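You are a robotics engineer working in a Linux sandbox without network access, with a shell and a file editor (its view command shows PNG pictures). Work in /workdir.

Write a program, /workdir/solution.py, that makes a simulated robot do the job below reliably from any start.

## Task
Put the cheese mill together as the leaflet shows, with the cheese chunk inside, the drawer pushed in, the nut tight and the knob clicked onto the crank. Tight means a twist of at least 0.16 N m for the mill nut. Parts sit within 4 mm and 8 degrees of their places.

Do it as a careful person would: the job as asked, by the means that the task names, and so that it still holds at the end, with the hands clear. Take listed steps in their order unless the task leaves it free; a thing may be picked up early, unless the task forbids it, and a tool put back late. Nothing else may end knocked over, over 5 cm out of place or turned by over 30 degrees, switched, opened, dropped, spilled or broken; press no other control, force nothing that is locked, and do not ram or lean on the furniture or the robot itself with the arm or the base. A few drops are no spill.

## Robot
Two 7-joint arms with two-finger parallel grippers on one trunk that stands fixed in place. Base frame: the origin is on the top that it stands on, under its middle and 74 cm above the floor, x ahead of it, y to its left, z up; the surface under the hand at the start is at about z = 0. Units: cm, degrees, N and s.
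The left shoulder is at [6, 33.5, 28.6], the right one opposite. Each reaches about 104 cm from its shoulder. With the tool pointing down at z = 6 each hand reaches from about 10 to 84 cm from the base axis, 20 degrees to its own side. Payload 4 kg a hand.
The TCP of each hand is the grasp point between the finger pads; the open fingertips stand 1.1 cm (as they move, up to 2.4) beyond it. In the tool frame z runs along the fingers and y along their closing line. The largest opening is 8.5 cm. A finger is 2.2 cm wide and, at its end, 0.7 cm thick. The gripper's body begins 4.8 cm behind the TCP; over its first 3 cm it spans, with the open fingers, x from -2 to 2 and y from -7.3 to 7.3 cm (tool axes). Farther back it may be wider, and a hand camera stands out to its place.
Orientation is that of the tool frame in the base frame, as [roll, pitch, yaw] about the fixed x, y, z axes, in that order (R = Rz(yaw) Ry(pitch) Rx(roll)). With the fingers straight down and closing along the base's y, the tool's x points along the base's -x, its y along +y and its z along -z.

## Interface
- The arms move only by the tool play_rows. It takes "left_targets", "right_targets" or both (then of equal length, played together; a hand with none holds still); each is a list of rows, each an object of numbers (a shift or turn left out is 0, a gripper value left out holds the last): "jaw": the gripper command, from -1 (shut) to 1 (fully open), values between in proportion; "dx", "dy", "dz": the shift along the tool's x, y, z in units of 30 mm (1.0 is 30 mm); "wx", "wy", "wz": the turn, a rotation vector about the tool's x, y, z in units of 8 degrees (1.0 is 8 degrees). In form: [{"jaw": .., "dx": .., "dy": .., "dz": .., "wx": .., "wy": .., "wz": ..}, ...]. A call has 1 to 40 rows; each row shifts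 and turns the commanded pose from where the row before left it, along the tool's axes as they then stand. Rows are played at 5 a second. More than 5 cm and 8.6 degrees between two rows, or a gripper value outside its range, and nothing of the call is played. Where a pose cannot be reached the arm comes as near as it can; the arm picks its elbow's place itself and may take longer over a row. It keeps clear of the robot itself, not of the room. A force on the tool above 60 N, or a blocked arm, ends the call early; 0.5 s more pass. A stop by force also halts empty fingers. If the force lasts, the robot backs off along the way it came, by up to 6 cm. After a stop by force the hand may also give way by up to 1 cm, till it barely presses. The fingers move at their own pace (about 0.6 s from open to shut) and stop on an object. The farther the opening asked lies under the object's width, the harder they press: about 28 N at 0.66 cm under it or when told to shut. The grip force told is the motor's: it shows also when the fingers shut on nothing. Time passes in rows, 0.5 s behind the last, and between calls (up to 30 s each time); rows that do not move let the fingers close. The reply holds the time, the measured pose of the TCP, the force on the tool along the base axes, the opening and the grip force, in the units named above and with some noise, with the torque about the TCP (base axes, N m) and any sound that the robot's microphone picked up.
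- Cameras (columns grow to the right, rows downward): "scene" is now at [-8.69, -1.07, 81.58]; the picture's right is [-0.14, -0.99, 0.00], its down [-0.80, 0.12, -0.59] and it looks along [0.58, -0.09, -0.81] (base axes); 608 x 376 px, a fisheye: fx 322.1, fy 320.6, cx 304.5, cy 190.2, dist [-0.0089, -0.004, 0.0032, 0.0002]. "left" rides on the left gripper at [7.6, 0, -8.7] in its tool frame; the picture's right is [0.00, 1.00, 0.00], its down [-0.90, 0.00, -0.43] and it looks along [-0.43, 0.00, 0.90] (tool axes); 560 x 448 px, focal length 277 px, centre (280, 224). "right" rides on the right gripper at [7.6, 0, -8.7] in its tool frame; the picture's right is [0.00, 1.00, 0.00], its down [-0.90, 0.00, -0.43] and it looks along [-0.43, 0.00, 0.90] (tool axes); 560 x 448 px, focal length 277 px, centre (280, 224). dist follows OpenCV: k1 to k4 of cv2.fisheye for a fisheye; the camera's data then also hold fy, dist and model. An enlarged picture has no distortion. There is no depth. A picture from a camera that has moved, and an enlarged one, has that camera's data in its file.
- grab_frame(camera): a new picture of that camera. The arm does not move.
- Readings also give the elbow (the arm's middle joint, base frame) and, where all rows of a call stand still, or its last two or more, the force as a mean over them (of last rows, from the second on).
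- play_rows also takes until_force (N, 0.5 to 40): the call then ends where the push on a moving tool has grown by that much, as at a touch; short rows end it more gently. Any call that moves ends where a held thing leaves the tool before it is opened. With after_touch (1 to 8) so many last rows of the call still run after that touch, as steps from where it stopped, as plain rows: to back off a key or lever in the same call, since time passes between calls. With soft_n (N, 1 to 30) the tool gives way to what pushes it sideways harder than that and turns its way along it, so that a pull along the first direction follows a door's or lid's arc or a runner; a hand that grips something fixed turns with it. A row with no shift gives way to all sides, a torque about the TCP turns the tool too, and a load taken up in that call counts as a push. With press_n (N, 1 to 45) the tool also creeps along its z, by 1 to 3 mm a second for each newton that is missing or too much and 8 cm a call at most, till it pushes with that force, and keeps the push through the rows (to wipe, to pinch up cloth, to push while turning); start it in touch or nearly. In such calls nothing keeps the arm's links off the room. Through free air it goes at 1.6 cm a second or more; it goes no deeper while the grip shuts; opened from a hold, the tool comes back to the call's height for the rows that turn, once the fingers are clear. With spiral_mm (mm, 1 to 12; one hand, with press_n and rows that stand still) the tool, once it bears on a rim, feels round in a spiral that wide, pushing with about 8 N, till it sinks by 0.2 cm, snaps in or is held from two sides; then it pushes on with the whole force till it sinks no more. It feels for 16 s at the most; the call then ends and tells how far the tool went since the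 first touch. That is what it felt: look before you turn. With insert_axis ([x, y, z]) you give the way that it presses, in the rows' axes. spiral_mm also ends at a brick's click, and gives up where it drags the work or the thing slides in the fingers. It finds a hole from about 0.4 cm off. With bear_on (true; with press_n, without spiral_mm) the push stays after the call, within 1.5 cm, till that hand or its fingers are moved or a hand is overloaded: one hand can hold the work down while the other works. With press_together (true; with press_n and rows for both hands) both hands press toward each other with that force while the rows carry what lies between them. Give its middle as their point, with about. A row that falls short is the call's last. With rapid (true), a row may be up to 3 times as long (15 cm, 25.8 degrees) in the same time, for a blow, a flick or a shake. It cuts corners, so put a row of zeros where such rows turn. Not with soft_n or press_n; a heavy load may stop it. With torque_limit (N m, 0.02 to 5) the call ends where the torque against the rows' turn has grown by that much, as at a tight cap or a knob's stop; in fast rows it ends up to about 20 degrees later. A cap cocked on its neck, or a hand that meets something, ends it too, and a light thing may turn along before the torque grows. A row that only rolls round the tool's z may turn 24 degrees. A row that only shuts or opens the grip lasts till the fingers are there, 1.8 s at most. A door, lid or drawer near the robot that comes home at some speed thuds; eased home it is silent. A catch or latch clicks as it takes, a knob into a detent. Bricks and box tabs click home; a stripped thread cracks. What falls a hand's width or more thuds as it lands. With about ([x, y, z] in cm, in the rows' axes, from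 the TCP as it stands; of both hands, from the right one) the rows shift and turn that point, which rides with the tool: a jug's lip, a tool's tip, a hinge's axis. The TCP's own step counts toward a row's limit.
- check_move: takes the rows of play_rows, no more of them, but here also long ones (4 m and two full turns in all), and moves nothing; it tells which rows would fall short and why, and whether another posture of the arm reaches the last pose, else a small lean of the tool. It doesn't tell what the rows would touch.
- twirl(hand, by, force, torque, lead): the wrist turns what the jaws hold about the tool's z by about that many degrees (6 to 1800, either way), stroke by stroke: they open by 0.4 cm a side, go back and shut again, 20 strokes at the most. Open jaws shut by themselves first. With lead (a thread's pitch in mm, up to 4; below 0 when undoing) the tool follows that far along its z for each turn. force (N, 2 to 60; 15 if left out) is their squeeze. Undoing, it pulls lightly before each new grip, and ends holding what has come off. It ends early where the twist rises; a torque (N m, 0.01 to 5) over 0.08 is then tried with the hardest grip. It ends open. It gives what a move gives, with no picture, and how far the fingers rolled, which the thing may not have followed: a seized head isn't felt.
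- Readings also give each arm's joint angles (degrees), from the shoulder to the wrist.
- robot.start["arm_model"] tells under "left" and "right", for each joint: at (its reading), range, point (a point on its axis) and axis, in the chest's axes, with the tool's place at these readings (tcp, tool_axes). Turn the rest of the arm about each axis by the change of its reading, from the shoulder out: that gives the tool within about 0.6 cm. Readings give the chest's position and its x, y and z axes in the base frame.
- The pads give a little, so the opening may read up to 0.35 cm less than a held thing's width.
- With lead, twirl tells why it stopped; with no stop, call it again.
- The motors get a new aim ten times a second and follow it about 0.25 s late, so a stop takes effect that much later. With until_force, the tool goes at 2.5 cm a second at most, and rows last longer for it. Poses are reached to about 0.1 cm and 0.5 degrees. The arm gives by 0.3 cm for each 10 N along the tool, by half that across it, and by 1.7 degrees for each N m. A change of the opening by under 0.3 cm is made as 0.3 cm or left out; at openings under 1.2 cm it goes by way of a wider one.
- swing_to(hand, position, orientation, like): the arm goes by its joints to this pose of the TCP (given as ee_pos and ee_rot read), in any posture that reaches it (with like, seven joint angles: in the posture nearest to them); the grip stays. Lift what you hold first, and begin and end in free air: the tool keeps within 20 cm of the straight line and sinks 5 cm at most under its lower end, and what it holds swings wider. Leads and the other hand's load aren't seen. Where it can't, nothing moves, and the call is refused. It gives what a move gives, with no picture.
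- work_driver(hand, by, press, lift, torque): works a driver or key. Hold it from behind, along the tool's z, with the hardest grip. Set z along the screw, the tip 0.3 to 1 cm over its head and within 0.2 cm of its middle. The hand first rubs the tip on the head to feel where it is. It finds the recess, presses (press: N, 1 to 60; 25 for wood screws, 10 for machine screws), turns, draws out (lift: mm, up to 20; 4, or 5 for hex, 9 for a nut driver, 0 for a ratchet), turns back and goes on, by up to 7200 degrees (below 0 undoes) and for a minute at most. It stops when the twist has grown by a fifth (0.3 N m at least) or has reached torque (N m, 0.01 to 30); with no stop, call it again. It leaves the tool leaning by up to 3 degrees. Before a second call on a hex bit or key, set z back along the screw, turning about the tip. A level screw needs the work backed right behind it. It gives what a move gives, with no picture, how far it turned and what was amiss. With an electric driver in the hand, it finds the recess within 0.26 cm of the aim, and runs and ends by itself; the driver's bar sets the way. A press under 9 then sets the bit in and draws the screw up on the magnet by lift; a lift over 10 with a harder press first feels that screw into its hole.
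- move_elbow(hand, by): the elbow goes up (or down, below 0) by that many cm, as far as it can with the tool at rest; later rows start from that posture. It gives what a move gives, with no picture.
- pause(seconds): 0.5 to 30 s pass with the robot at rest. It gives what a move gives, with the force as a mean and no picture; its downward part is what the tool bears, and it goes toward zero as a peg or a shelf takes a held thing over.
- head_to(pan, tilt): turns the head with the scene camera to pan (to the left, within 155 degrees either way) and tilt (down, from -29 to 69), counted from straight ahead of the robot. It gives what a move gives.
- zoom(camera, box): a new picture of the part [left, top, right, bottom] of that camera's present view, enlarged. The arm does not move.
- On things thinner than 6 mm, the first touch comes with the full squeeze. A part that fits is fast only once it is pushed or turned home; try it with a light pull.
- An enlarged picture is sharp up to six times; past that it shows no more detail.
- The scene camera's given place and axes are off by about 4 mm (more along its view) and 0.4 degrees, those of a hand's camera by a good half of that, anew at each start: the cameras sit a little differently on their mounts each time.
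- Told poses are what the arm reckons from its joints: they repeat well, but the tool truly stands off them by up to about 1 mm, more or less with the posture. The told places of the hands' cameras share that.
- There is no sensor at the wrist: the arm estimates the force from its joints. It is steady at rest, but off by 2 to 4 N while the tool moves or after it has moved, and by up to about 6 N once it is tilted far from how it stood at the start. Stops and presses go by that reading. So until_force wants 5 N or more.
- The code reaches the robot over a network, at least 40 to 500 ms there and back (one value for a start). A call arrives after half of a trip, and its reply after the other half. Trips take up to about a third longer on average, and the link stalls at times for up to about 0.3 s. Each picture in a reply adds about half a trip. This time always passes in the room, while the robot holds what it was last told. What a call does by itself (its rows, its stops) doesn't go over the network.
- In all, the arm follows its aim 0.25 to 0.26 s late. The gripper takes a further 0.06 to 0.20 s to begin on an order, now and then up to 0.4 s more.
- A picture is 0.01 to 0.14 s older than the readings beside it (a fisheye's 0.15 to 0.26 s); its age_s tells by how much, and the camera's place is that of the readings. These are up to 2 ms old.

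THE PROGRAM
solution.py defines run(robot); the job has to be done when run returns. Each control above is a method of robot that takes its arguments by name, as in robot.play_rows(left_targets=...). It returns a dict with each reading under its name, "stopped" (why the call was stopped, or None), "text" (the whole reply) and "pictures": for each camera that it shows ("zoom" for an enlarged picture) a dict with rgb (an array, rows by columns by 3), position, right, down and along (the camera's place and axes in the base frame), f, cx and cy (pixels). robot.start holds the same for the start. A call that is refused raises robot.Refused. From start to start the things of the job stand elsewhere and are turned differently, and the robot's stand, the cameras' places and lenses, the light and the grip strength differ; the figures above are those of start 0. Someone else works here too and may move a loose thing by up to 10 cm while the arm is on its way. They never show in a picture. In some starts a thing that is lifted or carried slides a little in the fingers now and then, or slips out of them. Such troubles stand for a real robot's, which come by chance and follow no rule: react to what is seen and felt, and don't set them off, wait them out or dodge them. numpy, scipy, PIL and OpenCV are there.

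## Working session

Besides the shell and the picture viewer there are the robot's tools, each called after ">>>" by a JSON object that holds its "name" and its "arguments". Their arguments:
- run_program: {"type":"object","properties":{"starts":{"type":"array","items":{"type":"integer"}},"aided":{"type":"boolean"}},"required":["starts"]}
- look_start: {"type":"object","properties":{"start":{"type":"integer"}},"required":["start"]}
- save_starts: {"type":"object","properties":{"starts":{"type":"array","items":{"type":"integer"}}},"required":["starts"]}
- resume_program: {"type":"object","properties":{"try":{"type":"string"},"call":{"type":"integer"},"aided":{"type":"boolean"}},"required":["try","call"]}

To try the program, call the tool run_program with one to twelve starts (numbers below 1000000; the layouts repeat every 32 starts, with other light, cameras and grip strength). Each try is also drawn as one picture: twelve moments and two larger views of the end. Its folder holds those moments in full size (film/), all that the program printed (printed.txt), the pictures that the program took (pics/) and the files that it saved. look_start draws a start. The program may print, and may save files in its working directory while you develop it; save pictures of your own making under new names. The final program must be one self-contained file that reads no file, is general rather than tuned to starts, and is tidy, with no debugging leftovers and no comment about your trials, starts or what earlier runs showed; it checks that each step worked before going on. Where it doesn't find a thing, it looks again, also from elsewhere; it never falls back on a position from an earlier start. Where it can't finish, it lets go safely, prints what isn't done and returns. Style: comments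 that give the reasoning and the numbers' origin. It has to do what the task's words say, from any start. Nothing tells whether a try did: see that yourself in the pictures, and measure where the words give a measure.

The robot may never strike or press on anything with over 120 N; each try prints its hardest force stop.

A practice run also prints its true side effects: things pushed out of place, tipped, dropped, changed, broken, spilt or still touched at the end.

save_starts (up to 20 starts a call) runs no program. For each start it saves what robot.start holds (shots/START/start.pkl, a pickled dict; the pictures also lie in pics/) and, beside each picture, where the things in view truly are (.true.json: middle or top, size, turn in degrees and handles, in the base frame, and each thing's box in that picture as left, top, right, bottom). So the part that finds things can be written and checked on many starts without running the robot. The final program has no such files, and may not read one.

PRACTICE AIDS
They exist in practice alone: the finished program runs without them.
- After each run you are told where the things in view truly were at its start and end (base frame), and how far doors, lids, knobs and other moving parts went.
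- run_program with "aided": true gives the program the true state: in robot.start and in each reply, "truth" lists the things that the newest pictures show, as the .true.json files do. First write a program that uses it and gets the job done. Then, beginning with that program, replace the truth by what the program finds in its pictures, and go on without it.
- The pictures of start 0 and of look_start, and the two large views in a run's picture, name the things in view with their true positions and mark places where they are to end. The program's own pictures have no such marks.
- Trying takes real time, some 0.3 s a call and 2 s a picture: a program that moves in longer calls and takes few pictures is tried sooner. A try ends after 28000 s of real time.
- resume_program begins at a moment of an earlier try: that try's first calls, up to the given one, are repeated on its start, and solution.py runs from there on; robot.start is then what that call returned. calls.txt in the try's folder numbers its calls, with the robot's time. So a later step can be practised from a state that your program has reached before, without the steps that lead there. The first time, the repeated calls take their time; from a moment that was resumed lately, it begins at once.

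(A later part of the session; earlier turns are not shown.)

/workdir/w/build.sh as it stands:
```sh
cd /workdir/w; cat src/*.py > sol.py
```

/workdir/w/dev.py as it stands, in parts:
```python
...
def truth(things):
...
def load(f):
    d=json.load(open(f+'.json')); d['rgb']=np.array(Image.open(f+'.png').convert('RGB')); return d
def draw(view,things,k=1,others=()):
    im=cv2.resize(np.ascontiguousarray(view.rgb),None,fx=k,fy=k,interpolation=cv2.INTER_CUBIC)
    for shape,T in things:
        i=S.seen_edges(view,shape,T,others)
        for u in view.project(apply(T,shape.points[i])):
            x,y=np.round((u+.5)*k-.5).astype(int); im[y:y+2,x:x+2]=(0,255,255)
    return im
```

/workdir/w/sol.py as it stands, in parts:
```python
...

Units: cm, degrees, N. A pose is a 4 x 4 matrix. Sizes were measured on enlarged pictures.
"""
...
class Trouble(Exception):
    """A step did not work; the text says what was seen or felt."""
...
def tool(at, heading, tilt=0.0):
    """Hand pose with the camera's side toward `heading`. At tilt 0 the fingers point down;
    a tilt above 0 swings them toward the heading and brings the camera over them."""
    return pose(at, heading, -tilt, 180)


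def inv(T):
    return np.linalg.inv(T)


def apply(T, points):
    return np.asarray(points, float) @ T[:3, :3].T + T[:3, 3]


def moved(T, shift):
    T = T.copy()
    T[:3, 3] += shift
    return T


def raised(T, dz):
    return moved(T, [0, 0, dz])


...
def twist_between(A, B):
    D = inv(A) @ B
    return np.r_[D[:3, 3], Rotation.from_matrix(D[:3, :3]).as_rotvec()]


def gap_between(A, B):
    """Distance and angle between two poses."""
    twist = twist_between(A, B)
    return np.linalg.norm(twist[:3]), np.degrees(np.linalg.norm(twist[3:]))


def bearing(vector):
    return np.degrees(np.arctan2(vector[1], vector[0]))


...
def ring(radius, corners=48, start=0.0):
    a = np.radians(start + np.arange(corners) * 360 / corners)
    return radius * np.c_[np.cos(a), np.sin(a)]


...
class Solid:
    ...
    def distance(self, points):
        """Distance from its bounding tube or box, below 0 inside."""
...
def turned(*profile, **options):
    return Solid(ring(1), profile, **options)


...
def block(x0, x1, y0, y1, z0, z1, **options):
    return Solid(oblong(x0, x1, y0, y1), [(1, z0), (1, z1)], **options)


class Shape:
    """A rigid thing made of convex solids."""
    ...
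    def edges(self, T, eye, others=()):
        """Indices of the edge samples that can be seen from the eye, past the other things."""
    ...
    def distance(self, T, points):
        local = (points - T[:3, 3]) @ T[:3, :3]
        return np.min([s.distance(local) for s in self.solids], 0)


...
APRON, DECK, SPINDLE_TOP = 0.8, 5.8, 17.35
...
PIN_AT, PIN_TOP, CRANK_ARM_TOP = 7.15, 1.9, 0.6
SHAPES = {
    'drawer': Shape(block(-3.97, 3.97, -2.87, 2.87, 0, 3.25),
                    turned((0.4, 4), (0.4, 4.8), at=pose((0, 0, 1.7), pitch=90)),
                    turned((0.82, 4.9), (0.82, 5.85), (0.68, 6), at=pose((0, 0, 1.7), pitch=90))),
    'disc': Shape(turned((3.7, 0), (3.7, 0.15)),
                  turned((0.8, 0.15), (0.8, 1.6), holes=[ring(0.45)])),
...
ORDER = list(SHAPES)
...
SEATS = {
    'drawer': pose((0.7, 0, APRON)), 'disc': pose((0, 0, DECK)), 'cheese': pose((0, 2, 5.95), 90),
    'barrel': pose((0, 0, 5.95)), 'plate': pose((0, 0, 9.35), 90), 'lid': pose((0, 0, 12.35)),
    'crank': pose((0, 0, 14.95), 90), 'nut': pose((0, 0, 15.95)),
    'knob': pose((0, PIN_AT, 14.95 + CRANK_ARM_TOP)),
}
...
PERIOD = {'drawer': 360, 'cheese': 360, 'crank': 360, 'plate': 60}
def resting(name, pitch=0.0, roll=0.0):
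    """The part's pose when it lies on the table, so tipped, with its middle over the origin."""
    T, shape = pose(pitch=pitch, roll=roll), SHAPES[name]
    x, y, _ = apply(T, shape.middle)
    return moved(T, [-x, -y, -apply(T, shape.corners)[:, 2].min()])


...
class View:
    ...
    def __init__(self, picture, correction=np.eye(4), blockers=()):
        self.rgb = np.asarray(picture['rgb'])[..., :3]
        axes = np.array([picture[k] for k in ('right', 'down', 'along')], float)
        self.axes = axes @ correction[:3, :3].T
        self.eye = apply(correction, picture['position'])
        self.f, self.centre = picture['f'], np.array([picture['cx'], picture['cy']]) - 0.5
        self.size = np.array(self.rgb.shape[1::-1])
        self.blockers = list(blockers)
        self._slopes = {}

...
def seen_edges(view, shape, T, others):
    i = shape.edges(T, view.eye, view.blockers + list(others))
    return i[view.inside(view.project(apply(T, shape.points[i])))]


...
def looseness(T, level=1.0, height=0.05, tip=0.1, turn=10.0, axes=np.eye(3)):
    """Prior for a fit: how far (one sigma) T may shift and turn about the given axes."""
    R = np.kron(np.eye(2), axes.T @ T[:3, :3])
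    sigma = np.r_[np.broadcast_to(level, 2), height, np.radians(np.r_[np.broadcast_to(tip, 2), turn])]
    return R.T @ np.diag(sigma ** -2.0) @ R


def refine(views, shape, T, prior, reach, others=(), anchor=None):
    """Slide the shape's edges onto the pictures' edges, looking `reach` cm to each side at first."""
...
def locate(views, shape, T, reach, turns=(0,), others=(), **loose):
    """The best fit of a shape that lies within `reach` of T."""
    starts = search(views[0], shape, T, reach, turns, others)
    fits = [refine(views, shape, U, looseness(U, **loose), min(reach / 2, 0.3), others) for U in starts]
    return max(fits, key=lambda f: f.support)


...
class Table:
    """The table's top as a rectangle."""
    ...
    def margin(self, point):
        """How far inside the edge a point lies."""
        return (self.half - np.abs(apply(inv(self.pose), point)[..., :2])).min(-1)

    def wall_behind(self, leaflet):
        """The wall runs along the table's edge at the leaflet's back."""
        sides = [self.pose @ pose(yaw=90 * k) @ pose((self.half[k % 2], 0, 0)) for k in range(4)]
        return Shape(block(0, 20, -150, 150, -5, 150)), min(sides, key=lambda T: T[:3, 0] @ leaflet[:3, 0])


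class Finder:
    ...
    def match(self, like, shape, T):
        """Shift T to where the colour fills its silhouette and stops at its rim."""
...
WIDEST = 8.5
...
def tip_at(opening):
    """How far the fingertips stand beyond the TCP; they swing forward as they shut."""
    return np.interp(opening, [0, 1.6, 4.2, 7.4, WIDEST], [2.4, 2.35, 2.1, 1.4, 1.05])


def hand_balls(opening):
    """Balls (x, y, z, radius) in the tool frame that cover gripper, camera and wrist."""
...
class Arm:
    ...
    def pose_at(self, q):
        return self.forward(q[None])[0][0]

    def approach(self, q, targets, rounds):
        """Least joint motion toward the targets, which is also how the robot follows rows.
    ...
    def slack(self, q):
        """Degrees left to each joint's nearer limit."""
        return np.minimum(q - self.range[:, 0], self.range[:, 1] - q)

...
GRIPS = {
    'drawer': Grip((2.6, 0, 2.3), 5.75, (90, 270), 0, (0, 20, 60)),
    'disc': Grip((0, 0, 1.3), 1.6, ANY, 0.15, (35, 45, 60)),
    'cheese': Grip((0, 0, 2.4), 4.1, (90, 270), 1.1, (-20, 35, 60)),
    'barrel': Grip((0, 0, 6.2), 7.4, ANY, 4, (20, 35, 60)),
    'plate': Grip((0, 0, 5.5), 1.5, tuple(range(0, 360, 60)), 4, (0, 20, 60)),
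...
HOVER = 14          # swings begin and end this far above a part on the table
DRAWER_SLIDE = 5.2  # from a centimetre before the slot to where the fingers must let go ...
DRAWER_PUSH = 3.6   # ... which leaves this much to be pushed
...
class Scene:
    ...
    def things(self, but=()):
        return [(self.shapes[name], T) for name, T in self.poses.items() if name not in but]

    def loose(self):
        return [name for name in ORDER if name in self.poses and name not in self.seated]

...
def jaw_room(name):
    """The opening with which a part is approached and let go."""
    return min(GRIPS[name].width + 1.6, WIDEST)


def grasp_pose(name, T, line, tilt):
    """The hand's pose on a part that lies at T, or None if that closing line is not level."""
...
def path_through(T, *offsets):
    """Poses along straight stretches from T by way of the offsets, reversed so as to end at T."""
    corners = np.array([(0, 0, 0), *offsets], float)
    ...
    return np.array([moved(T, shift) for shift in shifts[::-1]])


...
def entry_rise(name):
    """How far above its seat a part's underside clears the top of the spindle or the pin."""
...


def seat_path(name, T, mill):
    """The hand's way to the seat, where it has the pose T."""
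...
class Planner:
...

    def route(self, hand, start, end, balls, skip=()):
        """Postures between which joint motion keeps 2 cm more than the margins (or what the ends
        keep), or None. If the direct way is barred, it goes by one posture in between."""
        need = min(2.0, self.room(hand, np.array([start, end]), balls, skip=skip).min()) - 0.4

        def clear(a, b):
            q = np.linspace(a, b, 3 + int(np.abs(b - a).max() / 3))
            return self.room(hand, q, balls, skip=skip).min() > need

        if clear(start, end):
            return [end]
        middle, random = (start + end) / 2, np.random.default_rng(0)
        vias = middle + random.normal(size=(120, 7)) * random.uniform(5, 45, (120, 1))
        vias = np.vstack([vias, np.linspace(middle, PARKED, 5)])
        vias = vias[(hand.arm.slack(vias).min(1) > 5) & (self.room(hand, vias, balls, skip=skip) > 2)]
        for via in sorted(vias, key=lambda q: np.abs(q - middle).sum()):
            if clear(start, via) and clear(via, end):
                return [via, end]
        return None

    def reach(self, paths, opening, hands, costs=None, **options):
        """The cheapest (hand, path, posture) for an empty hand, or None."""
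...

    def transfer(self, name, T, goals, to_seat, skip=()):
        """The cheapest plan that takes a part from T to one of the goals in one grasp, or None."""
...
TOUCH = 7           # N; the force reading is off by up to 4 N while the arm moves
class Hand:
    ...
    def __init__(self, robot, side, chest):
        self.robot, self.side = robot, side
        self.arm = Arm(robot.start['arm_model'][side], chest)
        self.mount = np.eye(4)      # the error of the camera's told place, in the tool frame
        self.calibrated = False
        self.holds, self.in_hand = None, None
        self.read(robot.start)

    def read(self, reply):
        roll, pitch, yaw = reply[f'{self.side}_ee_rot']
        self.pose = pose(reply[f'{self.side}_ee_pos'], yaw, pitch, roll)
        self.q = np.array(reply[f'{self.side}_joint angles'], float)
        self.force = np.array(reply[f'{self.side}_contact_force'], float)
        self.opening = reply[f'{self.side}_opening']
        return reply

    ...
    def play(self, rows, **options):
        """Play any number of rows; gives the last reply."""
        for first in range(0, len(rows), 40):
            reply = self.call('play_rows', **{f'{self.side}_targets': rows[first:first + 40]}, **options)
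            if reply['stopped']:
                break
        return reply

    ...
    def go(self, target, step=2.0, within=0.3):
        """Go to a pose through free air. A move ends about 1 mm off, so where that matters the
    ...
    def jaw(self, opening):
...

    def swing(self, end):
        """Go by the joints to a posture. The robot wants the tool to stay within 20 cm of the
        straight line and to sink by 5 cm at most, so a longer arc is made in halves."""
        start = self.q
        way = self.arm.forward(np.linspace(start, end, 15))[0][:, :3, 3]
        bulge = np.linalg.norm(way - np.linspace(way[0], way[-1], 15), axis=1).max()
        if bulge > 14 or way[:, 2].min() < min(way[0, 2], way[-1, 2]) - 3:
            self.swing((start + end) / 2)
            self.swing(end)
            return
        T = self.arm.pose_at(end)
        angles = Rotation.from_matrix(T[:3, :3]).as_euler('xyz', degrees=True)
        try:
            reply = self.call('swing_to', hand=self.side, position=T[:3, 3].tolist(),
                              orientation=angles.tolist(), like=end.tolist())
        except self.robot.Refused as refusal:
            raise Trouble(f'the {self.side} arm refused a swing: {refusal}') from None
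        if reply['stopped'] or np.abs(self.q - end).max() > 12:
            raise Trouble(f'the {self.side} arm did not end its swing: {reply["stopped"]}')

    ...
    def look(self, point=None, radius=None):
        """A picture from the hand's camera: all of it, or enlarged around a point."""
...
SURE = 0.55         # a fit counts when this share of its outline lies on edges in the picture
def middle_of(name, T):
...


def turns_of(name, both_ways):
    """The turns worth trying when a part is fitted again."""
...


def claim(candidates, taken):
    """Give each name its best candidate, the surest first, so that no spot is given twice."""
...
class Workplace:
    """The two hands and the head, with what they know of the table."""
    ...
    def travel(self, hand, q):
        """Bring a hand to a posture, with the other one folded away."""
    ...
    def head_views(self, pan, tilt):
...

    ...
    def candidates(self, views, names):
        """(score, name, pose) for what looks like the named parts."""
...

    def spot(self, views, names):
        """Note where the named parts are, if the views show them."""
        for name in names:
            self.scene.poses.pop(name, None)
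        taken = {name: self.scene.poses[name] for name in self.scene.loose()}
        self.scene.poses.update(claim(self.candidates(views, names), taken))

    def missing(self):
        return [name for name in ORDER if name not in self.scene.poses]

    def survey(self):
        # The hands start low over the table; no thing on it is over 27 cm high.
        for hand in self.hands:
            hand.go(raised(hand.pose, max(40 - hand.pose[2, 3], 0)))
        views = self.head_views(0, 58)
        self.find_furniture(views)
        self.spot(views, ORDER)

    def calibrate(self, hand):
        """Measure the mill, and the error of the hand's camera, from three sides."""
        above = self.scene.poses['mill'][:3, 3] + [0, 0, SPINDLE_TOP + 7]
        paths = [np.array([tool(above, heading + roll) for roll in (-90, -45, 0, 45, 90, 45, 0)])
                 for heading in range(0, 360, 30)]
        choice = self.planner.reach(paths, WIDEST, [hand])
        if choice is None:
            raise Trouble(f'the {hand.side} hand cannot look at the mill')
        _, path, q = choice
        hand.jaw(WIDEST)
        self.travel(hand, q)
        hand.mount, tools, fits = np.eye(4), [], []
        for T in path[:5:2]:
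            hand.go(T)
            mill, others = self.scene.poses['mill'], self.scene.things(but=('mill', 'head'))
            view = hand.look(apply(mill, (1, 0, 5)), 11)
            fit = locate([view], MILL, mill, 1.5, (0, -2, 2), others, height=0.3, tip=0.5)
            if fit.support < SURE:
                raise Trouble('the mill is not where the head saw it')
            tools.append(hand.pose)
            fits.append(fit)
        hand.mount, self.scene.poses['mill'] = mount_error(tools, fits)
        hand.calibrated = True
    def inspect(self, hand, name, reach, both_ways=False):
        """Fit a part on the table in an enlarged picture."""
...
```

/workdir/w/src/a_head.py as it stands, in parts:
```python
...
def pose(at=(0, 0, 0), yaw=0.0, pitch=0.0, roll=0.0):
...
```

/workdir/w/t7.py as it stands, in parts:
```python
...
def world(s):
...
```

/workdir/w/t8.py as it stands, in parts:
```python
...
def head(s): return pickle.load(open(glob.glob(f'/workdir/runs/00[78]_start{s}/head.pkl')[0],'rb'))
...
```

```bash
cd /workdir/w && cat > t10.py <<'EOF'
from t7 import *
class Fake:
    def __init__(s,st): s.start=st
def goals_for(name,mill):
    period=PERIOD.get(name,15)
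    return [mill@SEATS[name]@pose((DRAWER_PUSH*(name=='drawer'),0,0),spin) for spin in range(0,360,period)]
for s in map(int,sys.argv[1:]):
    st,_=world(s); P,table,tr=pickle.load(open(f'/tmp/scene{s}.pkl','rb'))
    W=Workplace(Fake(st)); sc=W.scene; sc.poses.update(P); sc.table=table; sc.shapes['wall']=table.wall_behind(P['leaflet'])[0]
    for n in ORDER:
        if n in tr and n in ('cheese','knob'): sc.poses[n]=tr[n]
    for h in W.hands: h.q=PARKED
    line=f'{s}:'; t0=time.time()
    for n in ORDER:
        p=W.planner.transfer(n,sc.poses[n],goals_for(n,P['mill']),True)
        line+=f' {n}:'+('NONE' if p is None else f'{p.hand.side[0]}{p.tilt}')
        sc.poses[n]=P['mill']@SEATS[n]; sc.seated.append(n)
    print(line,round(time.time()-t0,1),flush=True)
EOF
export OMP_NUM_THREADS=1; python3 t10.py 0 1 2 3 4 5 6 7 8 9 > /tmp/a.txt & python3 t10.py 10 11 12 13 14 15 16 17 18 19 > /tmp/b.txt; wait; cat /tmp/a.txt /tmp/b.txt
```

```text
0: drawer:NONE disc:l45 cheese:r20 barrel:r35 plate:l20 lid:l20 crank:l0 nut:r0 knob:NONE 2.2
1: drawer:r20 disc:r45 cheese:r20 barrel:r35 plate:r20 lid:l20 crank:l0 nut:l0 knob:NONE 2.3
2: drawer:l20 disc:l45 cheese:l20 barrel:l35 plate:r20 lid:r20 crank:l0 nut:r0 knob:NONE 2.2
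3: drawer:l20 disc:r45 cheese:r45 barrel:r35 plate:l20 lid:l20 crank:l0 nut:l0 knob:NONE 2.1
4: drawer:NONE disc:r45 cheese:l45 barrel:l35 plate:l20 lid:r20 crank:l20 nut:l0 knob:NONE 2.2
5: drawer:l20 disc:r45 cheese:NONE barrel:l35 plate:r20 lid:r20 crank:l0 nut:l0 knob:NONE 2.1
6: drawer:r20 disc:r45 cheese:NONE barrel:r35 plate:l20 lid:l20 crank:l0 nut:r0 knob:NONE 2.1
7: drawer:r20 disc:r45 cheese:r20 barrel:r35 plate:l0 lid:l20 crank:r0 nut:l0 knob:NONE 2.3
8: drawer:l20 disc:r45 cheese:r20 barrel:l35 plate:l20 lid:r20 crank:l20 nut:l0 knob:NONE 2.0
9: drawer:l20 disc:r45 cheese:l35 barrel:l45 plate:l20 lid:r20 crank:r0 nut:r0 knob:NONE 1.8
10: drawer:l0 disc:r60 cheese:NONE barrel:l35 plate:r20 lid:l20 crank:r0 nut:NONE knob:NONE 1.7
11: drawer:NONE disc:l45 cheese:r20 barrel:l45 plate:r20 lid:r20 crank:r0 nut:l0 knob:NONE 1.7
12: drawer:NONE disc:r45 cheese:l45 barrel:r35 plate:l20 lid:l20 crank:l0 nut:l0 knob:NONE 2.2
13: drawer:l0 disc:r45 cheese:NONE barrel:r35 plate:l20 lid:l20 crank:l0 nut:r0 knob:NONE 2.1
14: drawer:NONE disc:r45 cheese:NONE barrel:r35 plate:l20 lid:l20 crank:l0 nut:l0 knob:NONE 2.0
15: drawer:NONE disc:r45 cheese:NONE barrel:r35 plate:l20 lid:l20 crank:l0 nut:l0 knob:NONE 2.0
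16: drawer:l0 disc:r45 cheese:NONE barrel:l35 plate:r20 lid:r20 crank:NONE nut:r0 knob:NONE 1.7
17: drawer:NONE disc:r45 cheese:l45 barrel:r35 plate:l20 lid:l20 crank:NONE nut:NONE knob:NONE 2.0
18: drawer:l20 disc:l60 cheese:NONE barrel:l35 plate:l20 lid:r20 crank:l0 nut:l0 knob:NONE 1.7
19: drawer:l0 disc:l45 cheese:r45 barrel:l35 plate:r20 lid:r20 crank:l0 nut:r0 knob:NONE 2.1
```

```bash
cd /workdir/w && python3 - <<'EOF'
p='src/h_survey.py'; s=open(p).read()
a=s.index("    def spot(self, views, names):"); b=s.index("    def missing(self):")
s=s[:a]+'''    def spot(self, views, names):
        """Note where the named parts are, as far as the views show them."""
        if names:
            taken = {name: self.scene.poses[name] for name in self.scene.loose() if name not in names}
            self.scene.poses.update(claim(self.candidates(views, names), taken))

    def watch(self, hand):
        """Check the loose parts that the hand's camera shows well; any of them may have been moved."""
        view, doubtful = hand.look(), self.missing()
        for name in self.scene.loose():
            shape, T = SHAPES[name], self.scene.poses[name]
            others = self.scene.things(but=(name, 'head'))
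            shown = len(seen_edges(view, shape, T, others)) / len(shape.edges(T, view.eye))
            if shown > 0.6 and np.linalg.norm(T[:3, 3] - view.eye) < 45:
                fit = locate([view], shape, T, 2, turns_of(name, True), others)
                if fit.support > SURE:
                    self.scene.poses[name] = fit.pose
                else:
                    doubtful.append(name)
        self.spot([view], doubtful)

    def search_for(self, name):
        """Look for a part that is not where it was: with the head, then with the hands from
        above those stretches of the table that the arms' feet or tall things hide."""
        scene = self.scene
        scene.poses.pop(name, None)
        self.spot(self.head_views(0, 58), self.missing())
        half = scene.table.half
        grid = itertools.product(*(np.linspace(18 - h, h - 18, int(np.ceil(h / 17))) for h in half))
        spots = apply(scene.table.pose, [(x, y, 30) for x, y in grid])
        for spot in sorted(spots, key=lambda p: np.linalg.norm(p - scene.poses['mill'][:3, 3])):
            if name in scene.poses:
                return
            views = [tool(spot - back * pose(yaw=heading)[:3, 0], heading, tilt)[None]
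                     for heading in range(0, 360, 45) for tilt, back in ((25, 0), (55, 20))]
            choice = self.planner.reach(views, WIDEST, self.hands, [0, 1] * 8)
            if choice:
                choice[0].jaw(WIDEST)
                self.travel(choice[0], choice[2])
                self.watch(choice[0])
        if name not in scene.poses:
            raise Trouble(f'the {name} is nowhere to be seen')

'''+s[b:]
open(p,'w').write(s)
EOF
cat > src/i_job.py <<'EOF'
# ---------------------------------------------------------------------------------- the job

SPINDLE = Shape(turned((0.39, SPINDLE_TOP - 3), (0.39, SPINDLE_TOP - 0.15), (0.3, SPINDLE_TOP)))
# The room that the drawer and the fingers need in front of the slot, in the mill's frame.
LANE = Shape(block(4, 17, -6, 6, 0, 8))


def spins_of(name):
    return range(0, 360, PERIOD.get(name, 15))


class Job(Workplace):

    def seat_goals(self, name):
        """The poses in which the part may leave the hand at the mill."""
        seat = self.scene.poses['mill'] @ SEATS[name] @ pose((DRAWER_PUSH * (name == 'drawer'), 0, 0))
        return [seat @ pose(yaw=spin) for spin in spins_of(name)]

    def plan_to_seat(self, name, T):
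        return self.planner.transfer(name, T, self.seat_goals(name), to_seat=True)

    def plan_aside(self, name):
        """A plan that stands the part on a free spot from which one grasp takes it to its seat."""
        scene = self.scene
        T, mill = scene.poses[name], scene.poses['mill']
        spots = apply(mill, [(x, y, 0) for radius in (17, 22, 27, 33) for x, y in ring(radius, 20)])
        column = np.array([(0, 0, z, 0) for z in (1, 8, 16, 24)]) + np.c_[spots, np.zeros(len(spots))][:, None]
        room = np.min([shape.distance(U, column[..., :3]).min(1) for shape, U in scene.things(but=[name])]
                      + [scene.table.margin(spots)], 0)
        if 'drawer' not in scene.seated:
            room = np.minimum(room, LANE.distance(mill, spots) + 2)
        cost = (np.linalg.norm(spots - mill[:3, 3], axis=1) / 10 + np.linalg.norm(spots - T[:3, 3], axis=1) / 20
                - room.clip(None, 10))
        order = [i for i in np.argsort(cost) if room[i] > SHAPES[name].radius + 3]
        for spot in spots[order[:14]]:
            rests = [pose(spot, yaw) @ resting(name) for yaw in range(0, 360, 45 if name in PERIOD else 15)]
            if name in PERIOD and name != 'plate':
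                rests = [rest for rest in rests if self.plan_to_seat(name, rest)]
            elif not self.plan_to_seat(name, rests[0]):
                continue
            plan = self.planner.transfer(name, T, rests, to_seat=False)
            if plan:
                return plan
        return None

    def take(self, name, plan):
        """Look at the part, grip it and lift it. False if it lies otherwise than planned."""
        scene, hand, grip = self.scene, plan.hand, GRIPS[name]
        planned = scene.poses[name]
        if not hand.calibrated:
            self.calibrate(hand)
        hand.jaw(WIDEST)
        self.travel(hand, plan.pick)
        self.watch(hand)
        fit = self.inspect(hand, name, 1, both_ways=True)
        if fit.support < SURE:
            del scene.poses[name]
            return False
        scene.poses[name] = fit.pose
        G = grasp_pose(name, fit.pose, plan.line, plan.tilt)
        length, angle = gap_between(planned, fit.pose)
        path = path_through(G, (0, 0, HOVER))
        if length > 3 or angle > 20 or not self.planner.can_follow(hand, path, jaw_room(name), target=name):
            return False

        # A last look from just above it, where a camera's error of angle counts least.
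        top = apply(fit.pose, SHAPES[name].corners)[:, 2].max()
        rise = top + 2.5 - apply(G, (0, 0, tip_at(WIDEST)))[2]
        hand.go(raised(G, max(rise, 7)))
        hand.jaw(jaw_room(name))
        hand.go(raised(G, rise))
        fit = self.inspect(hand, name, 0.5)
        if fit.support < SURE or gap_between(fit.pose, scene.poses[name])[0] > 0.6:
            hand.go(path[0])
            return False
        scene.poses[name] = fit.pose
        G = grasp_pose(name, fit.pose, plan.line, plan.tilt)
        hand.go(raised(G, rise), within=0.05)
        if hand.line(G, 0.4, until_force=TOUCH + 2)['stopped']:
            hand.go(path[0])
            return False
        hand.go(G, within=0.04)
        hand.jaw(0)
        if abs(hand.opening - grip.width + 0.1) > 0.4:
            hand.jaw(jaw_room(name))
            hand.go(path[0])
            return False
        # The fingers push the part to their middle.
        in_hand = inv(hand.pose) @ fit.pose
        hand.holds, hand.in_hand = name, moved(in_hand, [0, -apply(in_hand, grip.point)[1], 0])
        del scene.poses[name]
        hand.go(path[0])
        return True

    def see_load(self, hand):
        """Measure how the part sits between the fingers."""
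        name, T = hand.holds, hand.pose @ hand.in_hand
        shape, axes = SHAPES[name], hand.pose[:3, :3]
        view = hand.look(middle_of(name, T), shape.radius + 0.6)
        prior = looseness(T, level=0.1, height=0.05, tip=0.5, turn=3)
        fit = refine([view], shape, T, prior, 0.25)
        if fit.support < SURE:
            raise Trouble(f'the {name} is not seen between the fingers')
        hand.in_hand = inv(hand.pose) @ fit.pose

    def see_seat(self, hand, name):
        """The part's seat, from the thing that guides it, in the same camera that saw the part."""
        scene = self.scene
        guide = {'drawer': 'mill', 'lid': 'plate', 'crank': 'plate', 'knob': 'crank'}.get(name)
        shape, T = (scene.shapes[guide], scene.poses[guide]) if guide else (SPINDLE, scene.poses['mill'])
        point, radius = {'mill': ((4, 0, 3), 8), 'plate': ((0, 0, 6), 2), 'crank': ((PIN_AT - 1, 0, 1), 3),
                         None: ((0, 0, SPINDLE_TOP - 0.5), 1.5)}[guide]
        view = hand.look(apply(T, point), radius)
        others = scene.things(but=(guide or 'mill', 'head')) + [(SHAPES[name], hand.pose @ hand.in_hand)]
        fit = locate([view], shape, T, 0.4, others=others, turn=3 if guide in ORDER else 0.1)
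        if fit.support < SURE:
            raise Trouble(f'the seat of the {name} is not seen')
        return fit.pose @ (inv(SEATS[guide]) if guide in ORDER else np.eye(4)) @ SEATS[name]

    def let_go(self, hand, T):
        name = hand.holds
        hand.jaw(jaw_room(name))
        hand.holds, self.scene.poses[name] = None, T

    def set_down(self, plan):
        hand, name = plan.hand, plan.hand.holds
        self.travel(hand, plan.place)
        self.see_load(hand)
        E = plan.goal @ inv(hand.in_hand)
        hand.go(raised(E, 1))
        hand.line(raised(E, -0.25), 0.15, until_force=TOUCH)
        self.let_go(hand, plan.goal)
        hand.go(raised(E, HOVER))

    def insert(self, plan):
        hand, name = plan.hand, plan.hand.holds
        mill = self.scene.poses['mill']
        self.travel(hand, plan.place)
        path = seat_path(name, plan.goal @ inv(hand.in_hand), mill)
        hand.go(raised(path[5], 1.5) if name == 'drawer' else raised(path[0], -1.3))
        self.see_load(hand)
        seat = self.see_seat(hand, name) @ inv(mill @ SEATS[name]) @ plan.goal
        E = seat @ inv(hand.in_hand)
        if name == 'drawer':
            E = raised(E, 0.12)
            hand.go(moved(E, mill[:3, 0] * DRAWER_SLIDE), 0.5, within=0.03)
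            hand.line(E, 0.2, until_force=TOUCH)
        else:
            hand.go(raised(E, entry_rise(name)), 1)
            hand.go(raised(E, entry_rise(name) - 0.3), within=0.02)
            hand.line(raised(E, -0.3), 0.2, until_force=TOUCH)
        left = (hand.pose @ hand.in_hand)[:3, 3] - seat[:3, 3]
        print(name, 'left', left.round(2))
        if np.linalg.norm(left) > 0.4:
            raise Trouble(f'the {name} stopped {np.linalg.norm(left):.1f} cm short of its seat')
        self.let_go(hand, seat)
        self.scene.seated.append(name)
        hand.go(raised(E, max(entry_rise(name), 6)))

    def push(self, point, direction, length, force):
        """Push on a point with the shut fingertips, over at most `length` cm."""
        down = direction[2] < -0.5
        paths = []
        for heading in range(0, 360, 30) if down else bearing(direction) + np.array([0, 180]):
            for tilt in (0,) if down else (0, 20, 35):
                T = tool(point, heading, tilt) @ pose((0, 0, -tip_at(0) + (0 if down else 0.8)))
                T = moved(T, direction * (length - (0 if down else 1.2)))
                back = -direction * (length + 1.2)
                paths.append(path_through(T, back, back + [0, 0, 6 if down else HOVER]))
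        choice = self.planner.reach(paths, 0, self.hands, skip=['drawer', 'knob'])
        if choice is None:
            raise Trouble('no hand can reach to push')
        hand, path, q = choice
        hand.jaw(0)
        self.travel(hand, q)
        hand.go(path[5], within=0.1)
        reply = hand.line(path[-1], 0.15, until_force=force)
        print(reply['text'][:300])
        print('push left', (path[-1] - hand.pose)[:3, 3].round(2))
        hand.go(path[5])
        hand.go(path[0])

    def move(self, name, aside=False):
        """Take a part to its seat, or only out of the way."""
        for _ in range(8):
            if name not in self.scene.poses:
                self.search_for(name)
            direct = None if aside else self.plan_to_seat(name, self.scene.poses[name])
            plan = direct or self.plan_aside(name)
            if plan is None:
                raise Trouble(f'no grasp reaches the {name}')
            if self.take(name, plan):
                if direct:
                    return self.insert(plan)
                self.set_down(plan)
                if aside:
                    return None
        raise Trouble(f'the {name} could not be taken')

    def fit(self, name):
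        scene = self.scene
        mill = scene.poses['mill']
        if name == 'drawer':
            for other in scene.loose():
                if other != name and LANE.distance(mill, apply(scene.poses[other], SHAPES[other].points)).min() < 0:
                    self.move(other, aside=True)
        self.move(name)
        mill = scene.poses['mill']
        if name == 'drawer':
            self.push(apply(scene.poses[name], (6, 0, 1.7)), -mill[:3, 0], DRAWER_PUSH + 0.6, TOUCH + 3)
            scene.poses[name] = mill @ SEATS[name]


def run(robot):
    job = Job(robot)
    job.survey()
    for name in ORDER:
        job.fit(name)
EOF
python3 - <<'EOF'
p='/workdir/w/src/f_plan.py'; s=open(p).read()
s=s.replace('''    def route(self, hand, start''','''    def can_follow(self, hand, path, opening, **options):
        """Whether rows can follow a path from where the hand is."""
        q = [hand.q[None]]
        for T in path:
            q.append(hand.arm.approach(q[-1], T[None], 4)[0])
        q = np.vstack(q[1:])
        return (gap_between(hand.arm.pose_at(q[-1]), path[-1])[0] < 0.1 and hand.arm.slack(q).min() > 2
                and self.room(hand, q, hand_balls(opening), **options).min() > -0.2)

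    def route(self, hand, start''')
open(p,'w').write(s)
EOF
sh build.sh
cat > devrun.py <<'EOF'
"""dev wrapper: logs calls and fits, saves the job's state at each step for resume_program"""
import sys,os,pickle,time,traceback,glob,re
os.environ.setdefault('OMP_NUM_THREADS','1')
sys.path.insert(0,'/workdir/w')
import numpy as np, cv2
import sol as S
from dev import truth,draw
from PIL import Image
cv2.setNumThreads(1)
LOG=None; N=[0]; TRUTH={}
def log(*a):
    print(*a,file=LOG,flush=True)
def f2(v,k=2): return '['+' '.join(f'{x:.{k}f}' for x in v)+']'
def ps(T): return f2(T[:3,3])+' '+f2(S.Rotation.from_matrix(T[:3,:3]).as_euler('xyz',degrees=True),1)
class Proxy:
    def __init__(s,r): s._r=r; s.start=r.start; s.Refused=r.Refused
    def __getattr__(s,n):
        if n.startswith('_'): raise AttributeError(n)
        def f(**k):
            N[0]+=1
            try: r=getattr(s._r,n)(**k)
            except s.Refused as e: log(f'#{N[0]} {n} REFUSED {e}'); raise
            if r.get('truth'): TRUTH.update(truth(r['truth']))
            h=k.get('hand') or ('left' if 'left_targets' in k else 'right' if 'right_targets' in k else None)
            if h and h+'_ee_pos' in r:
                rows=k.get(h+'_targets'); o={a:b for a,b in k.items() if a not in('hand','position','orientation','like','left_targets','right_targets')}
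                w=(f"jaw{rows[0]['jaw']:.2f}" if 'jaw' in rows[0] else f'{len(rows)}r') if rows else n
                extra=[l for l in r['text'].split('\n') if l and not re.match(r'(t:|left_|right_|chest|head pan|truth)',l)]
                log(f"#{N[0]} t{r['t']:.0f} {h[0]} {w} {o or ''} {f2(r[h+'_ee_pos'])} {f2(r[h+'_ee_rot'],1)} F{f2(r[h+'_contact_force'],0)} o{r[h+'_opening']}"+(' q'+f2(r[h+'_joint angles'],0) if n=='swing_to' else ''),' | '.join(extra)[:400])
            return r
        return f
depth=[0]; K=[0]
def name_of(shape):
    for n,s in list(S.SHAPES.items())+[(k,v) for k,v in vars(S).items() if isinstance(v,S.Shape)]:
        if s is shape: return n
    return '?'
def wrap_fit(fn,oi):
    def g(views,shape,T,*a,**k):
        depth[0]+=1
        try: r=fn(views,shape,T,*a,**k)
        finally: depth[0]-=1
        caller=sys._getframe(1).f_code.co_name
        if depth[0]==0 and caller not in('find','<listcomp>'):
            n=name_of(shape); d=(r.pose-T)[:3,3]; K[0]+=1
            e=''
            if n in TRUTH and caller in('inspect','watch'): e=' err'+f2(S.middle_of(n,r.pose)-S.middle_of(n,TRUTH[n]))
            log(f'   fit{K[0]} {caller} {n} sup {r.support:.2f} seen {r.seen:.2f} {ps(r.pose)} moved {f2(d)} {S.gap_between(T,r.pose)[1]:.1f}deg'+e)
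            if caller!='watch' or r.support<S.SURE:
                others=k.get('others',a[oi] if len(a)>oi else ())
                Image.fromarray(draw(views[0],[(shape,r.pose)],1,others)).save(f'fit{K[0]:03d}_{caller}_{n}.jpg',quality=88)
                v=views[0]; sl=v._slopes; v._slopes={}
                pickle.dump((v.rgb,v.eye,v.axes,v.f,v.centre,n,T,r.pose,JOB[0] and {h.side:(h.pose,h.opening,h.holds,h.in_hand) for h in JOB[0].hands},JOB[0] and JOB[0].scene.poses),open(f'fit{K[0]:03d}.pkl','wb')); v._slopes=sl
        return r
    return g
S.refine=wrap_fit(S.refine,2); S.locate=wrap_fit(S.locate,2)
JOB=[None]
def save(job,tag):
    st=dict(poses=job.scene.poses,seated=job.scene.seated,table=(job.scene.table.pose,job.scene.table.half),start={k:v for k,v in job.robot.start.items() if k!='pictures'},
            hands=[{k:v for k,v in vars(h).items() if k not in('robot','arm')} for h in job.hands],n=N[0],extra={k:v for k,v in vars(job).items() if k not in('robot','scene','hands','planner')})
    pickle.dump(st,open(f'state_{tag}.pkl','wb')); log(f'== {tag} at call {N[0]} cpu {time.process_time():.0f}')
def restore(robot,path):
    st=pickle.load(open(path,'rb')); robot.start=st['start']; job=S.Job(robot); sc=job.scene
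    sc.poses,sc.seated=st['poses'],st['seated']; sc.table=S.Table.__new__(S.Table); sc.table.pose,sc.table.half=st['table']
    sc.shapes['wall']=sc.table.wall_behind(sc.poses['leaflet'])[0]; vars(job).update(st['extra'])
    for h,d in zip(job.hands,st['hands']): vars(h).update(d)
    N[0]=st['n']; return job
def trace(cls,*names):
    for n in names:
        def mk(fn,n):
            def g(self,*a,**k):
                if n=='fit': save(self,a[0])
                log('>',n,*[x if isinstance(x,str) else (f'{x.hand.side} line {x.line} tilt {x.tilt} goal {ps(x.goal)}' if isinstance(x,S.Plan) else getattr(x,'side','')) for x in a])
                JOB[0]=self
                try: r=fn(self,*a,**k)
                except S.Trouble as e: log('!! Trouble in',n,':',e); raise
                if n=='calibrate': log('   mount',f2(S.twist_between(S.CAMERA,a[0].mount@S.CAMERA)*[1,1,1,57.3,57.3,57.3]),'mill',ps(self.scene.poses['mill']))
                if r is False: log('< False')
                return r
            return g
        if hasattr(cls,n): setattr(cls,n,mk(getattr(cls,n),n))
trace(S.Job,'fit','take','insert','set_down','push','calibrate','search_for','screw','recover','check')
def begin(robot):
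    global LOG
    LOG=open('log.txt','w'); return Proxy(robot)
def main(robot,upto=None,resume=None):
    robot=begin(robot)
    try:
        if resume:
            job=restore(robot,resume); first=S.ORDER.index(resume.split('state_')[1][:-4])
        else:
            job=S.Job(robot); job.survey(); first=0
        for name in S.ORDER[first:S.ORDER.index(upto)+1 if upto else None]: job.fit(name)
        save(job,'end')
    except Exception as e:
        log(traceback.format_exc()); print('EXC',repr(e)[:200])
EOF
cat > ../solution.py <<'EOF'
import sys; sys.path.insert(0,'/workdir/w')
import devrun
def run(robot): devrun.main(robot,'crank')
EOF
```

```text
(no output)
```

>>> {"name": "run_program", "arguments": {"starts": [2], "aided": true}}

```text
start 2: the program ran to its end; ended at 113 s after 54 calls; force stops 0; side effects: mill drawer is still touched; picture: runs/009_start2/film.png
truly, at the start (base frame, cm): mill drawer middle [24.3, 38.6, 1.7], turned 79.0 degrees; grating disc middle [39.9, 22.6, 0.8], turned 171.0 degrees; cheese chunk middle [43.3, 34.7, 1.7], turned 122.0 degrees; mill barrel middle [25.1, -12.1, 3.5], turned -16.0 degrees; press plate middle [41.3, 11.5, 3.3], turned 74.0 degrees; mill lid middle [54.2, -24.7, 1.3], turned -34.0 degrees; mill crank middle [14.9, -23.8, 0.9], turned 148.0 degrees; crank knob middle [34.6, -23.7, 1.3], turned -32.0 degrees; mill nut middle [17.9, 13.0, 0.7], turned -91.0 degrees; leaflet middle [58.8, 8.4, 13.3], turned -91.0 degrees
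truly, at the end (base frame, cm): mill drawer middle [24.7, 30.6, 15.7], turned 78.0 degrees; grating disc middle [39.9, 22.6, 0.8], turned 171.0 degrees; cheese chunk middle [43.3, 34.7, 1.7], turned 122.0 degrees; mill barrel middle [25.1, -12.1, 3.5], turned -16.0 degrees; press plate middle [41.3, 11.5, 3.3], turned 74.0 degrees; mill crank middle [14.9, -23.8, 0.9], turned 148.0 degrees; mill nut middle [17.9, 13.0, 0.7], turned -91.0 degrees; leaflet middle [58.8, 8.4, 13.3], turned -91.0 degrees
EXC Trouble('the right arm refused a swing: it found no way there; nothing moved')
```

```bash
cd /workdir; cut -c1-230 runs/009_start2/log.txt
```

```text
#1 t1 l 2r  [43.45 40.65 40.06] [180.0 0.1 -180.0] F[0 1 -2] o8.53 left joints allow a turn about the tool's z of: [340.0, -60.0]
#2 t2 r 3r  [37.53 1.24 40.00] [179.9 0.0 -180.0] F[2 0 -0] o8.53 right joints allow a turn about the tool's z of: [350.0, -50.0]
#3 t11 l swing_to  [37.35 28.45 69.10] [179.9 -55.1 -7.7] F[2 2 -1] o8.53 q[8 -25 -0 75 0 75 -0] 
#4 t18 r swing_to  [37.34 -28.42 69.16] [180.0 -54.7 8.2] F[0 2 0] o8.53 q[8 -25 -0 75 -0 76 0] 
   fit1 find_furniture MILL sup 0.89 seen 1.00 [32.17 0.41 0.01] [0.0 0.0 -179.7] moved [-0.00 -0.00 0.00] 0.0deg
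   fit2 find_furniture MILL sup 0.63 seen 1.00 [32.18 0.41 0.00] [0.0 -0.0 -89.6] moved [0.01 0.00 -0.00] 0.1deg
   fit3 find_furniture MILL sup 0.70 seen 1.00 [32.17 0.41 0.01] [-0.0 -0.0 0.4] moved [0.01 0.00 0.00] 0.1deg
   fit4 find_furniture MILL sup 0.62 seen 1.00 [32.17 0.41 0.00] [-0.0 0.0 90.2] moved [0.00 -0.00 0.00] 0.1deg
   fit5 find_furniture LEAFLET sup 0.77 seen 1.00 [48.54 9.03 0.06] [0.0 -0.1 179.5] moved [-0.02 0.02 0.04] 0.1deg
== drawer at call 8 cpu 17
> fit drawer
> take drawer left line 90 tilt 20 goal [27.87 0.38 0.81] [0.0 0.0 -179.7]
> calibrate left
#9 t38 l jaw1.00  [37.35 28.46 69.10] [179.8 -55.1 -7.6] F[2 1 -1] o8.53 left joints allow a turn about the tool's z of: [210.0, -210.0]
#10 t41 l swing_to  [32.09 0.37 24.29] [-179.8 -0.1 -90.1] F[2 2 1] o8.53 q[43 19 -11 96 4 65 35] 
#11 t42 l 1r  [32.28 0.49 24.45] [179.7 0.3 -90.0] F[0 1 -0] o8.53 left joints allow a turn about the tool's z of: [200.0, -280.0]
   fit6 calibrate MILL sup 0.85 seen 1.00 [33.00 -0.07 0.10] [0.1 -0.0 179.8] moved [0.83 -0.47 0.09] 0.6deg
#13 t47 l 18r  [32.09 0.33 24.27] [179.6 -0.1 0.1] F[1 2 0] o8.53 left joints allow a turn about the tool's z of: [290.0, -190.0]
   fit7 calibrate MILL sup 0.85 seen 1.00 [33.10 0.05 0.04] [0.1 -0.1 179.9] moved [0.93 -0.36 0.03] 0.5deg
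#15 t52 l 18r  [32.13 0.42 24.28] [179.9 0.0 90.1] F[1 1 -0] o8.53 left joints allow a turn about the tool's z of: [360.0, -100.0]
   fit8 calibrate MILL sup 0.85 seen 1.00 [32.98 0.14 0.06] [0.0 -0.0 179.9] moved [0.82 -0.27 0.05] 0.5deg
   mount [0.00 0.06 0.10 -0.01 0.02 -0.03] mill [33.00 0.04 0.00] [0.1 -0.0 179.9]
#17 t53 l jaw1.00  [32.14 0.43 24.29] [179.9 0.0 90.0] F[1 1 -0] o8.53 left joints allow a turn about the tool's z of: [360.0, -100.0]
#18 t56 l swing_to  [25.14 38.42 17.13] [179.9 -20.1 169.8] F[2 1 -0] o8.53 q[29 14 43 127 -1 60 -154] 
   fit9 watch drawer sup 0.91 seen 1.00 [23.28 38.79 -0.01] [0.0 -0.0 -10.6] moved [0.93 -0.13 -0.00] 0.1deg err[-0.02 0.01 -0.08]
   fit10 watch nut sup 0.81 seen 0.72 [17.87 13.28 0.00] [0.0 0.0 0.0] moved [0.75 -0.04 0.00] 0.0deg err[-0.03 0.28 0.00]
   fit11 inspect drawer sup 0.84 seen 1.00 [23.30 38.84 -0.02] [0.0 0.0 -10.9] moved [0.02 0.05 -0.02] 0.3deg err[-0.00 0.05 -0.10]
#21 t58 l 4r  [26.17 38.23 10.01] [-179.7 -19.9 168.9] F[0 2 2] o8.53 left joints allow a turn about the tool's z of: [360.0, -110.0]
#22 t60 l jaw0.73  [26.18 38.23 10.04] [-179.8 -19.8 168.9] F[1 2 3] o7.33 left joints allow a turn about the tool's z of: [360.0, -110.0]
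#23 t61 l 2r  [26.07 38.36 6.75] [179.8 -20.3 169.1] F[1 2 3] o7.33 left joints allow a turn about the tool's z of: [360.0, -110.0]
   fit12 inspect drawer sup 0.19 seen 1.00 [23.00 38.45 -0.02] [0.0 0.0 -1.2] moved [-0.30 -0.39 0.00] 9.7deg err[-0.58 7.83 -0.10]
#25 t63 l 6r  [26.17 38.31 17.05] [179.9 -19.8 169.1] F[2 1 -0] o7.33 left joints allow a turn about the tool's z of: [350.0, -120.0]
< False
> take drawer left line 90 tilt 20 goal [28.70 0.05 0.80] [0.1 -0.0 179.9]
#26 t64 l jaw1.00  [26.18 38.31 17.02] [179.9 -19.9 169.1] F[1 2 -0] o8.53 left joints allow a turn about the tool's z of: [350.0, -120.0]
   fit13 watch drawer sup 0.31 seen 1.00 [24.63 36.45 -0.02] [0.0 0.0 167.8] moved [1.33 -2.39 0.00] 178.7deg err[-0.96 6.07 -0.10]
   fit14 watch nut sup 0.75 seen 0.62 [17.85 13.29 0.00] [0.0 0.0 0.0] moved [-0.02 0.01 0.00] 0.0deg err[-0.05 0.29 0.00]
   fit15 inspect drawer sup 0.65 seen 0.96 [23.55 30.74 -0.02] [0.0 0.0 -11.7] moved [0.00 -0.10 -0.01] 0.2deg err[-0.06 -0.07 -0.09]
< False
> take drawer right line 90 tilt 20 goal [28.70 0.05 0.80] [0.1 -0.0 179.9]
> calibrate right
#29 t67 r jaw1.00  [37.34 -28.42 69.15] [179.7 -55.1 8.3] F[0 1 1] o8.53 right joints allow a turn about the tool's z of: [210.0, -210.0]
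#30 t75 l swing_to  [37.30 28.45 69.15] [179.8 -55.0 -7.8] F[2 0 -1] o8.53 q[8 -25 0 75 -0 75 0] 
#31 t80 r swing_to  [33.00 0.05 24.36] [180.0 -0.1 -30.1] F[2 0 3] o8.53 q[64 20 18 95 -7 66 -74] 
#32 t81 r 1r  [33.01 0.04 24.35] [180.0 0.0 -30.1] F[2 -0 2] o8.53 right joints allow a turn about the tool's z of: [160.0, -320.0]
   fit16 calibrate MILL sup 0.85 seen 1.00 [33.23 -0.06 0.36] [0.1 0.0 -179.9] moved [0.24 -0.10 0.36] 0.2deg
#34 t86 r 19r  [32.96 0.03 24.30] [-179.9 0.2 60.3] F[1 0 1] o8.53 right joints allow a turn about the tool's z of: [250.0, -230.0]
   fit17 calibrate MILL sup 0.84 seen 1.00 [33.19 0.24 0.35] [-0.1 0.1 -179.9] moved [0.19 0.20 0.35] 0.3deg
#36 t91 r 18r  [33.01 0.01 24.35] [179.8 0.1 149.8] F[2 -0 2] o8.53 right joints allow a turn about the tool's z of: [340.0, -140.0]
   fit18 calibrate MILL sup 0.82 seen 0.99 [32.86 0.18 0.35] [-0.1 -0.1 -179.9] moved [-0.14 0.14 0.35] 0.4deg
   mount [0.02 -0.01 0.39 -0.10 -0.05 -0.03] mill [33.05 0.06 0.01] [-0.0 -0.0 -179.9]
#38 t92 r jaw1.00  [32.99 0.02 24.35] [179.8 0.1 149.6] F[2 -0 2] o8.53 right joints allow a turn about the tool's z of: [340.0, -140.0]
#39 t96 r swing_to  [26.39 30.18 17.03] [-179.8 -20.1 168.2] F[-0 0 1] o8.53 q[60 62 -12 32 -9 90 102] 
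   fit19 watch drawer sup 0.92 seen 1.00 [23.61 30.77 -0.02] [0.0 0.0 -11.5] moved [0.06 0.03 -0.00] 0.1deg err[0.00 -0.03 -0.10]
   fit20 watch disc sup 0.96 seen 0.39 [39.94 22.64 -0.00] [-0.0 0.0 1.6] moved [1.00 -0.34 -0.00] 0.0deg err[0.05 0.04 -0.00]
   fit21 watch nut sup 0.81 seen 1.00 [18.00 13.19 0.00] [0.0 0.0 0.1] moved [0.15 -0.10 0.00] 0.0deg err[0.10 0.19 0.00]
   fit22 inspect drawer sup 0.87 seen 1.00 [23.63 30.82 -0.03] [0.0 0.0 -11.6] moved [0.02 0.05 -0.00] 0.1deg err[0.02 0.02 -0.10]
#42 t98 r 4r  [26.42 30.23 10.16] [179.7 -19.7 168.4] F[0 0 1] o8.53 right joints allow a turn about the tool's z of: [290.0, -80.0]
#43 t99 r jaw0.73  [26.42 30.20 10.13] [179.7 -19.7 168.3] F[0 0 -0] o7.39 right joints allow a turn about the tool's z of: [290.0, -80.0]
#44 t100 r 2r  [26.49 30.21 6.69] [-179.8 -20.2 168.7] F[1 2 0] o7.39 right joints allow a turn about the tool's z of: [300.0, -80.0]
   fit23 inspect drawer sup 0.79 seen 1.00 [23.63 30.83 -0.06] [0.0 0.0 -11.7] moved [-0.00 0.01 -0.04] 0.0deg err[0.02 0.02 -0.14]
#46 t102 r 1r  [26.48 30.34 6.71] [-179.8 -20.0 168.2] F[1 1 0] o7.39 right joints allow a turn about the tool's z of: [300.0, -80.0]
#47 t103 r 1r  [26.48 30.24 6.68] [179.6 -20.2 168.4] F[2 1 1] o7.43 right joints allow a turn about the tool's z of: [300.0, -80.0]
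#48 t106 r 10r {'until_force': 9} [26.43 30.22 3.07] [180.0 -19.8 168.2] F[1 0 2] o7.39 right joints allow a turn about the tool's z of: [300.0, -80.0]
#49 t106 r 1r  [26.43 30.22 3.08] [180.0 -19.8 168.2] F[1 0 2] o7.39 right joints allow a turn about the tool's z of: [300.0, -80.0]
#50 t107 r 1r  [26.49 30.28 3.02] [-179.9 -20.3 168.7] F[1 1 1] o7.43 right joints allow a turn about the tool's z of: [300.0, -80.0]
#51 t108 r 1r  [26.45 30.26 3.07] [180.0 -19.8 168.2] F[2 1 1] o7.43 right joints allow a turn about the tool's z of: [300.0, -80.0]
#52 t110 r jaw-1.00  [26.45 30.26 3.08] [180.0 -19.8 168.2] F[2 1 1] o5.8 right joints allow a turn about the tool's z of: [300.0, -80.0]
#53 t112 r 8r  [26.45 30.22 17.08] [-179.9 -20.1 168.2] F[2 1 1] o5.8 right joints allow a turn about the tool's z of: [290.0, -80.0]
> insert right line 90 tilt 20 goal [28.70 0.05 0.80] [0.1 -0.0 179.9]
#54 swing_to REFUSED it found no way there; nothing moved
!! Trouble in insert : the right arm refused a swing: it found no way there; nothing moved
!! Trouble in fit : the right arm refused a swing: it found no way there; nothing moved
Traceback (most recent call last):
  File "/workdir/w/devrun.py", line 92, in main
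    for name in S.ORDER[first:S.ORDER.index(upto)+1 if upto else None]: job.fit(name)
                                                                        ~~~~~~~^^^^^^
  File "/workdir/w/devrun.py", line 74, in g
    try: r=fn(self,*a,**k)
           ~~^^^^^^^^^^^^^
  File "/workdir/w/sol.py", line 1476, in fit
    self.move(name)
    ~~~~~~~~~^^^^^^
  File "/workdir/w/sol.py", line 1463, in move
    return self.insert(plan)
           ~~~~~~~~~~~^^^^^^
  File "/workdir/w/devrun.py", line 74, in g
    try: r=fn(self,*a,**k)
           ~~^^^^^^^^^^^^^
  File "/workdir/w/sol.py", line 1407, in insert
    self.travel(hand, plan.place)
    ~~~~~~~~~~~^^^^^^^^^^^^^^^^^^
  File "/workdir/w/sol.py", line 1144, in travel
    hand.swing(posture)
    ~~~~~~~~~~^^^^^^^^^
  File "/workdir/w/sol.py", line 1033, in swing
    self.swing((start + end) / 2)
    ~~~~~~~~~~^^^^^^^^^^^^^^^^^^^
  File "/workdir/w/sol.py", line 1042, in swing
    raise Trouble(f'the {self.side} arm refused a swing: {refusal}') from None
sol.Trouble: the right arm refused a swing: it found no way there; nothing moved
```

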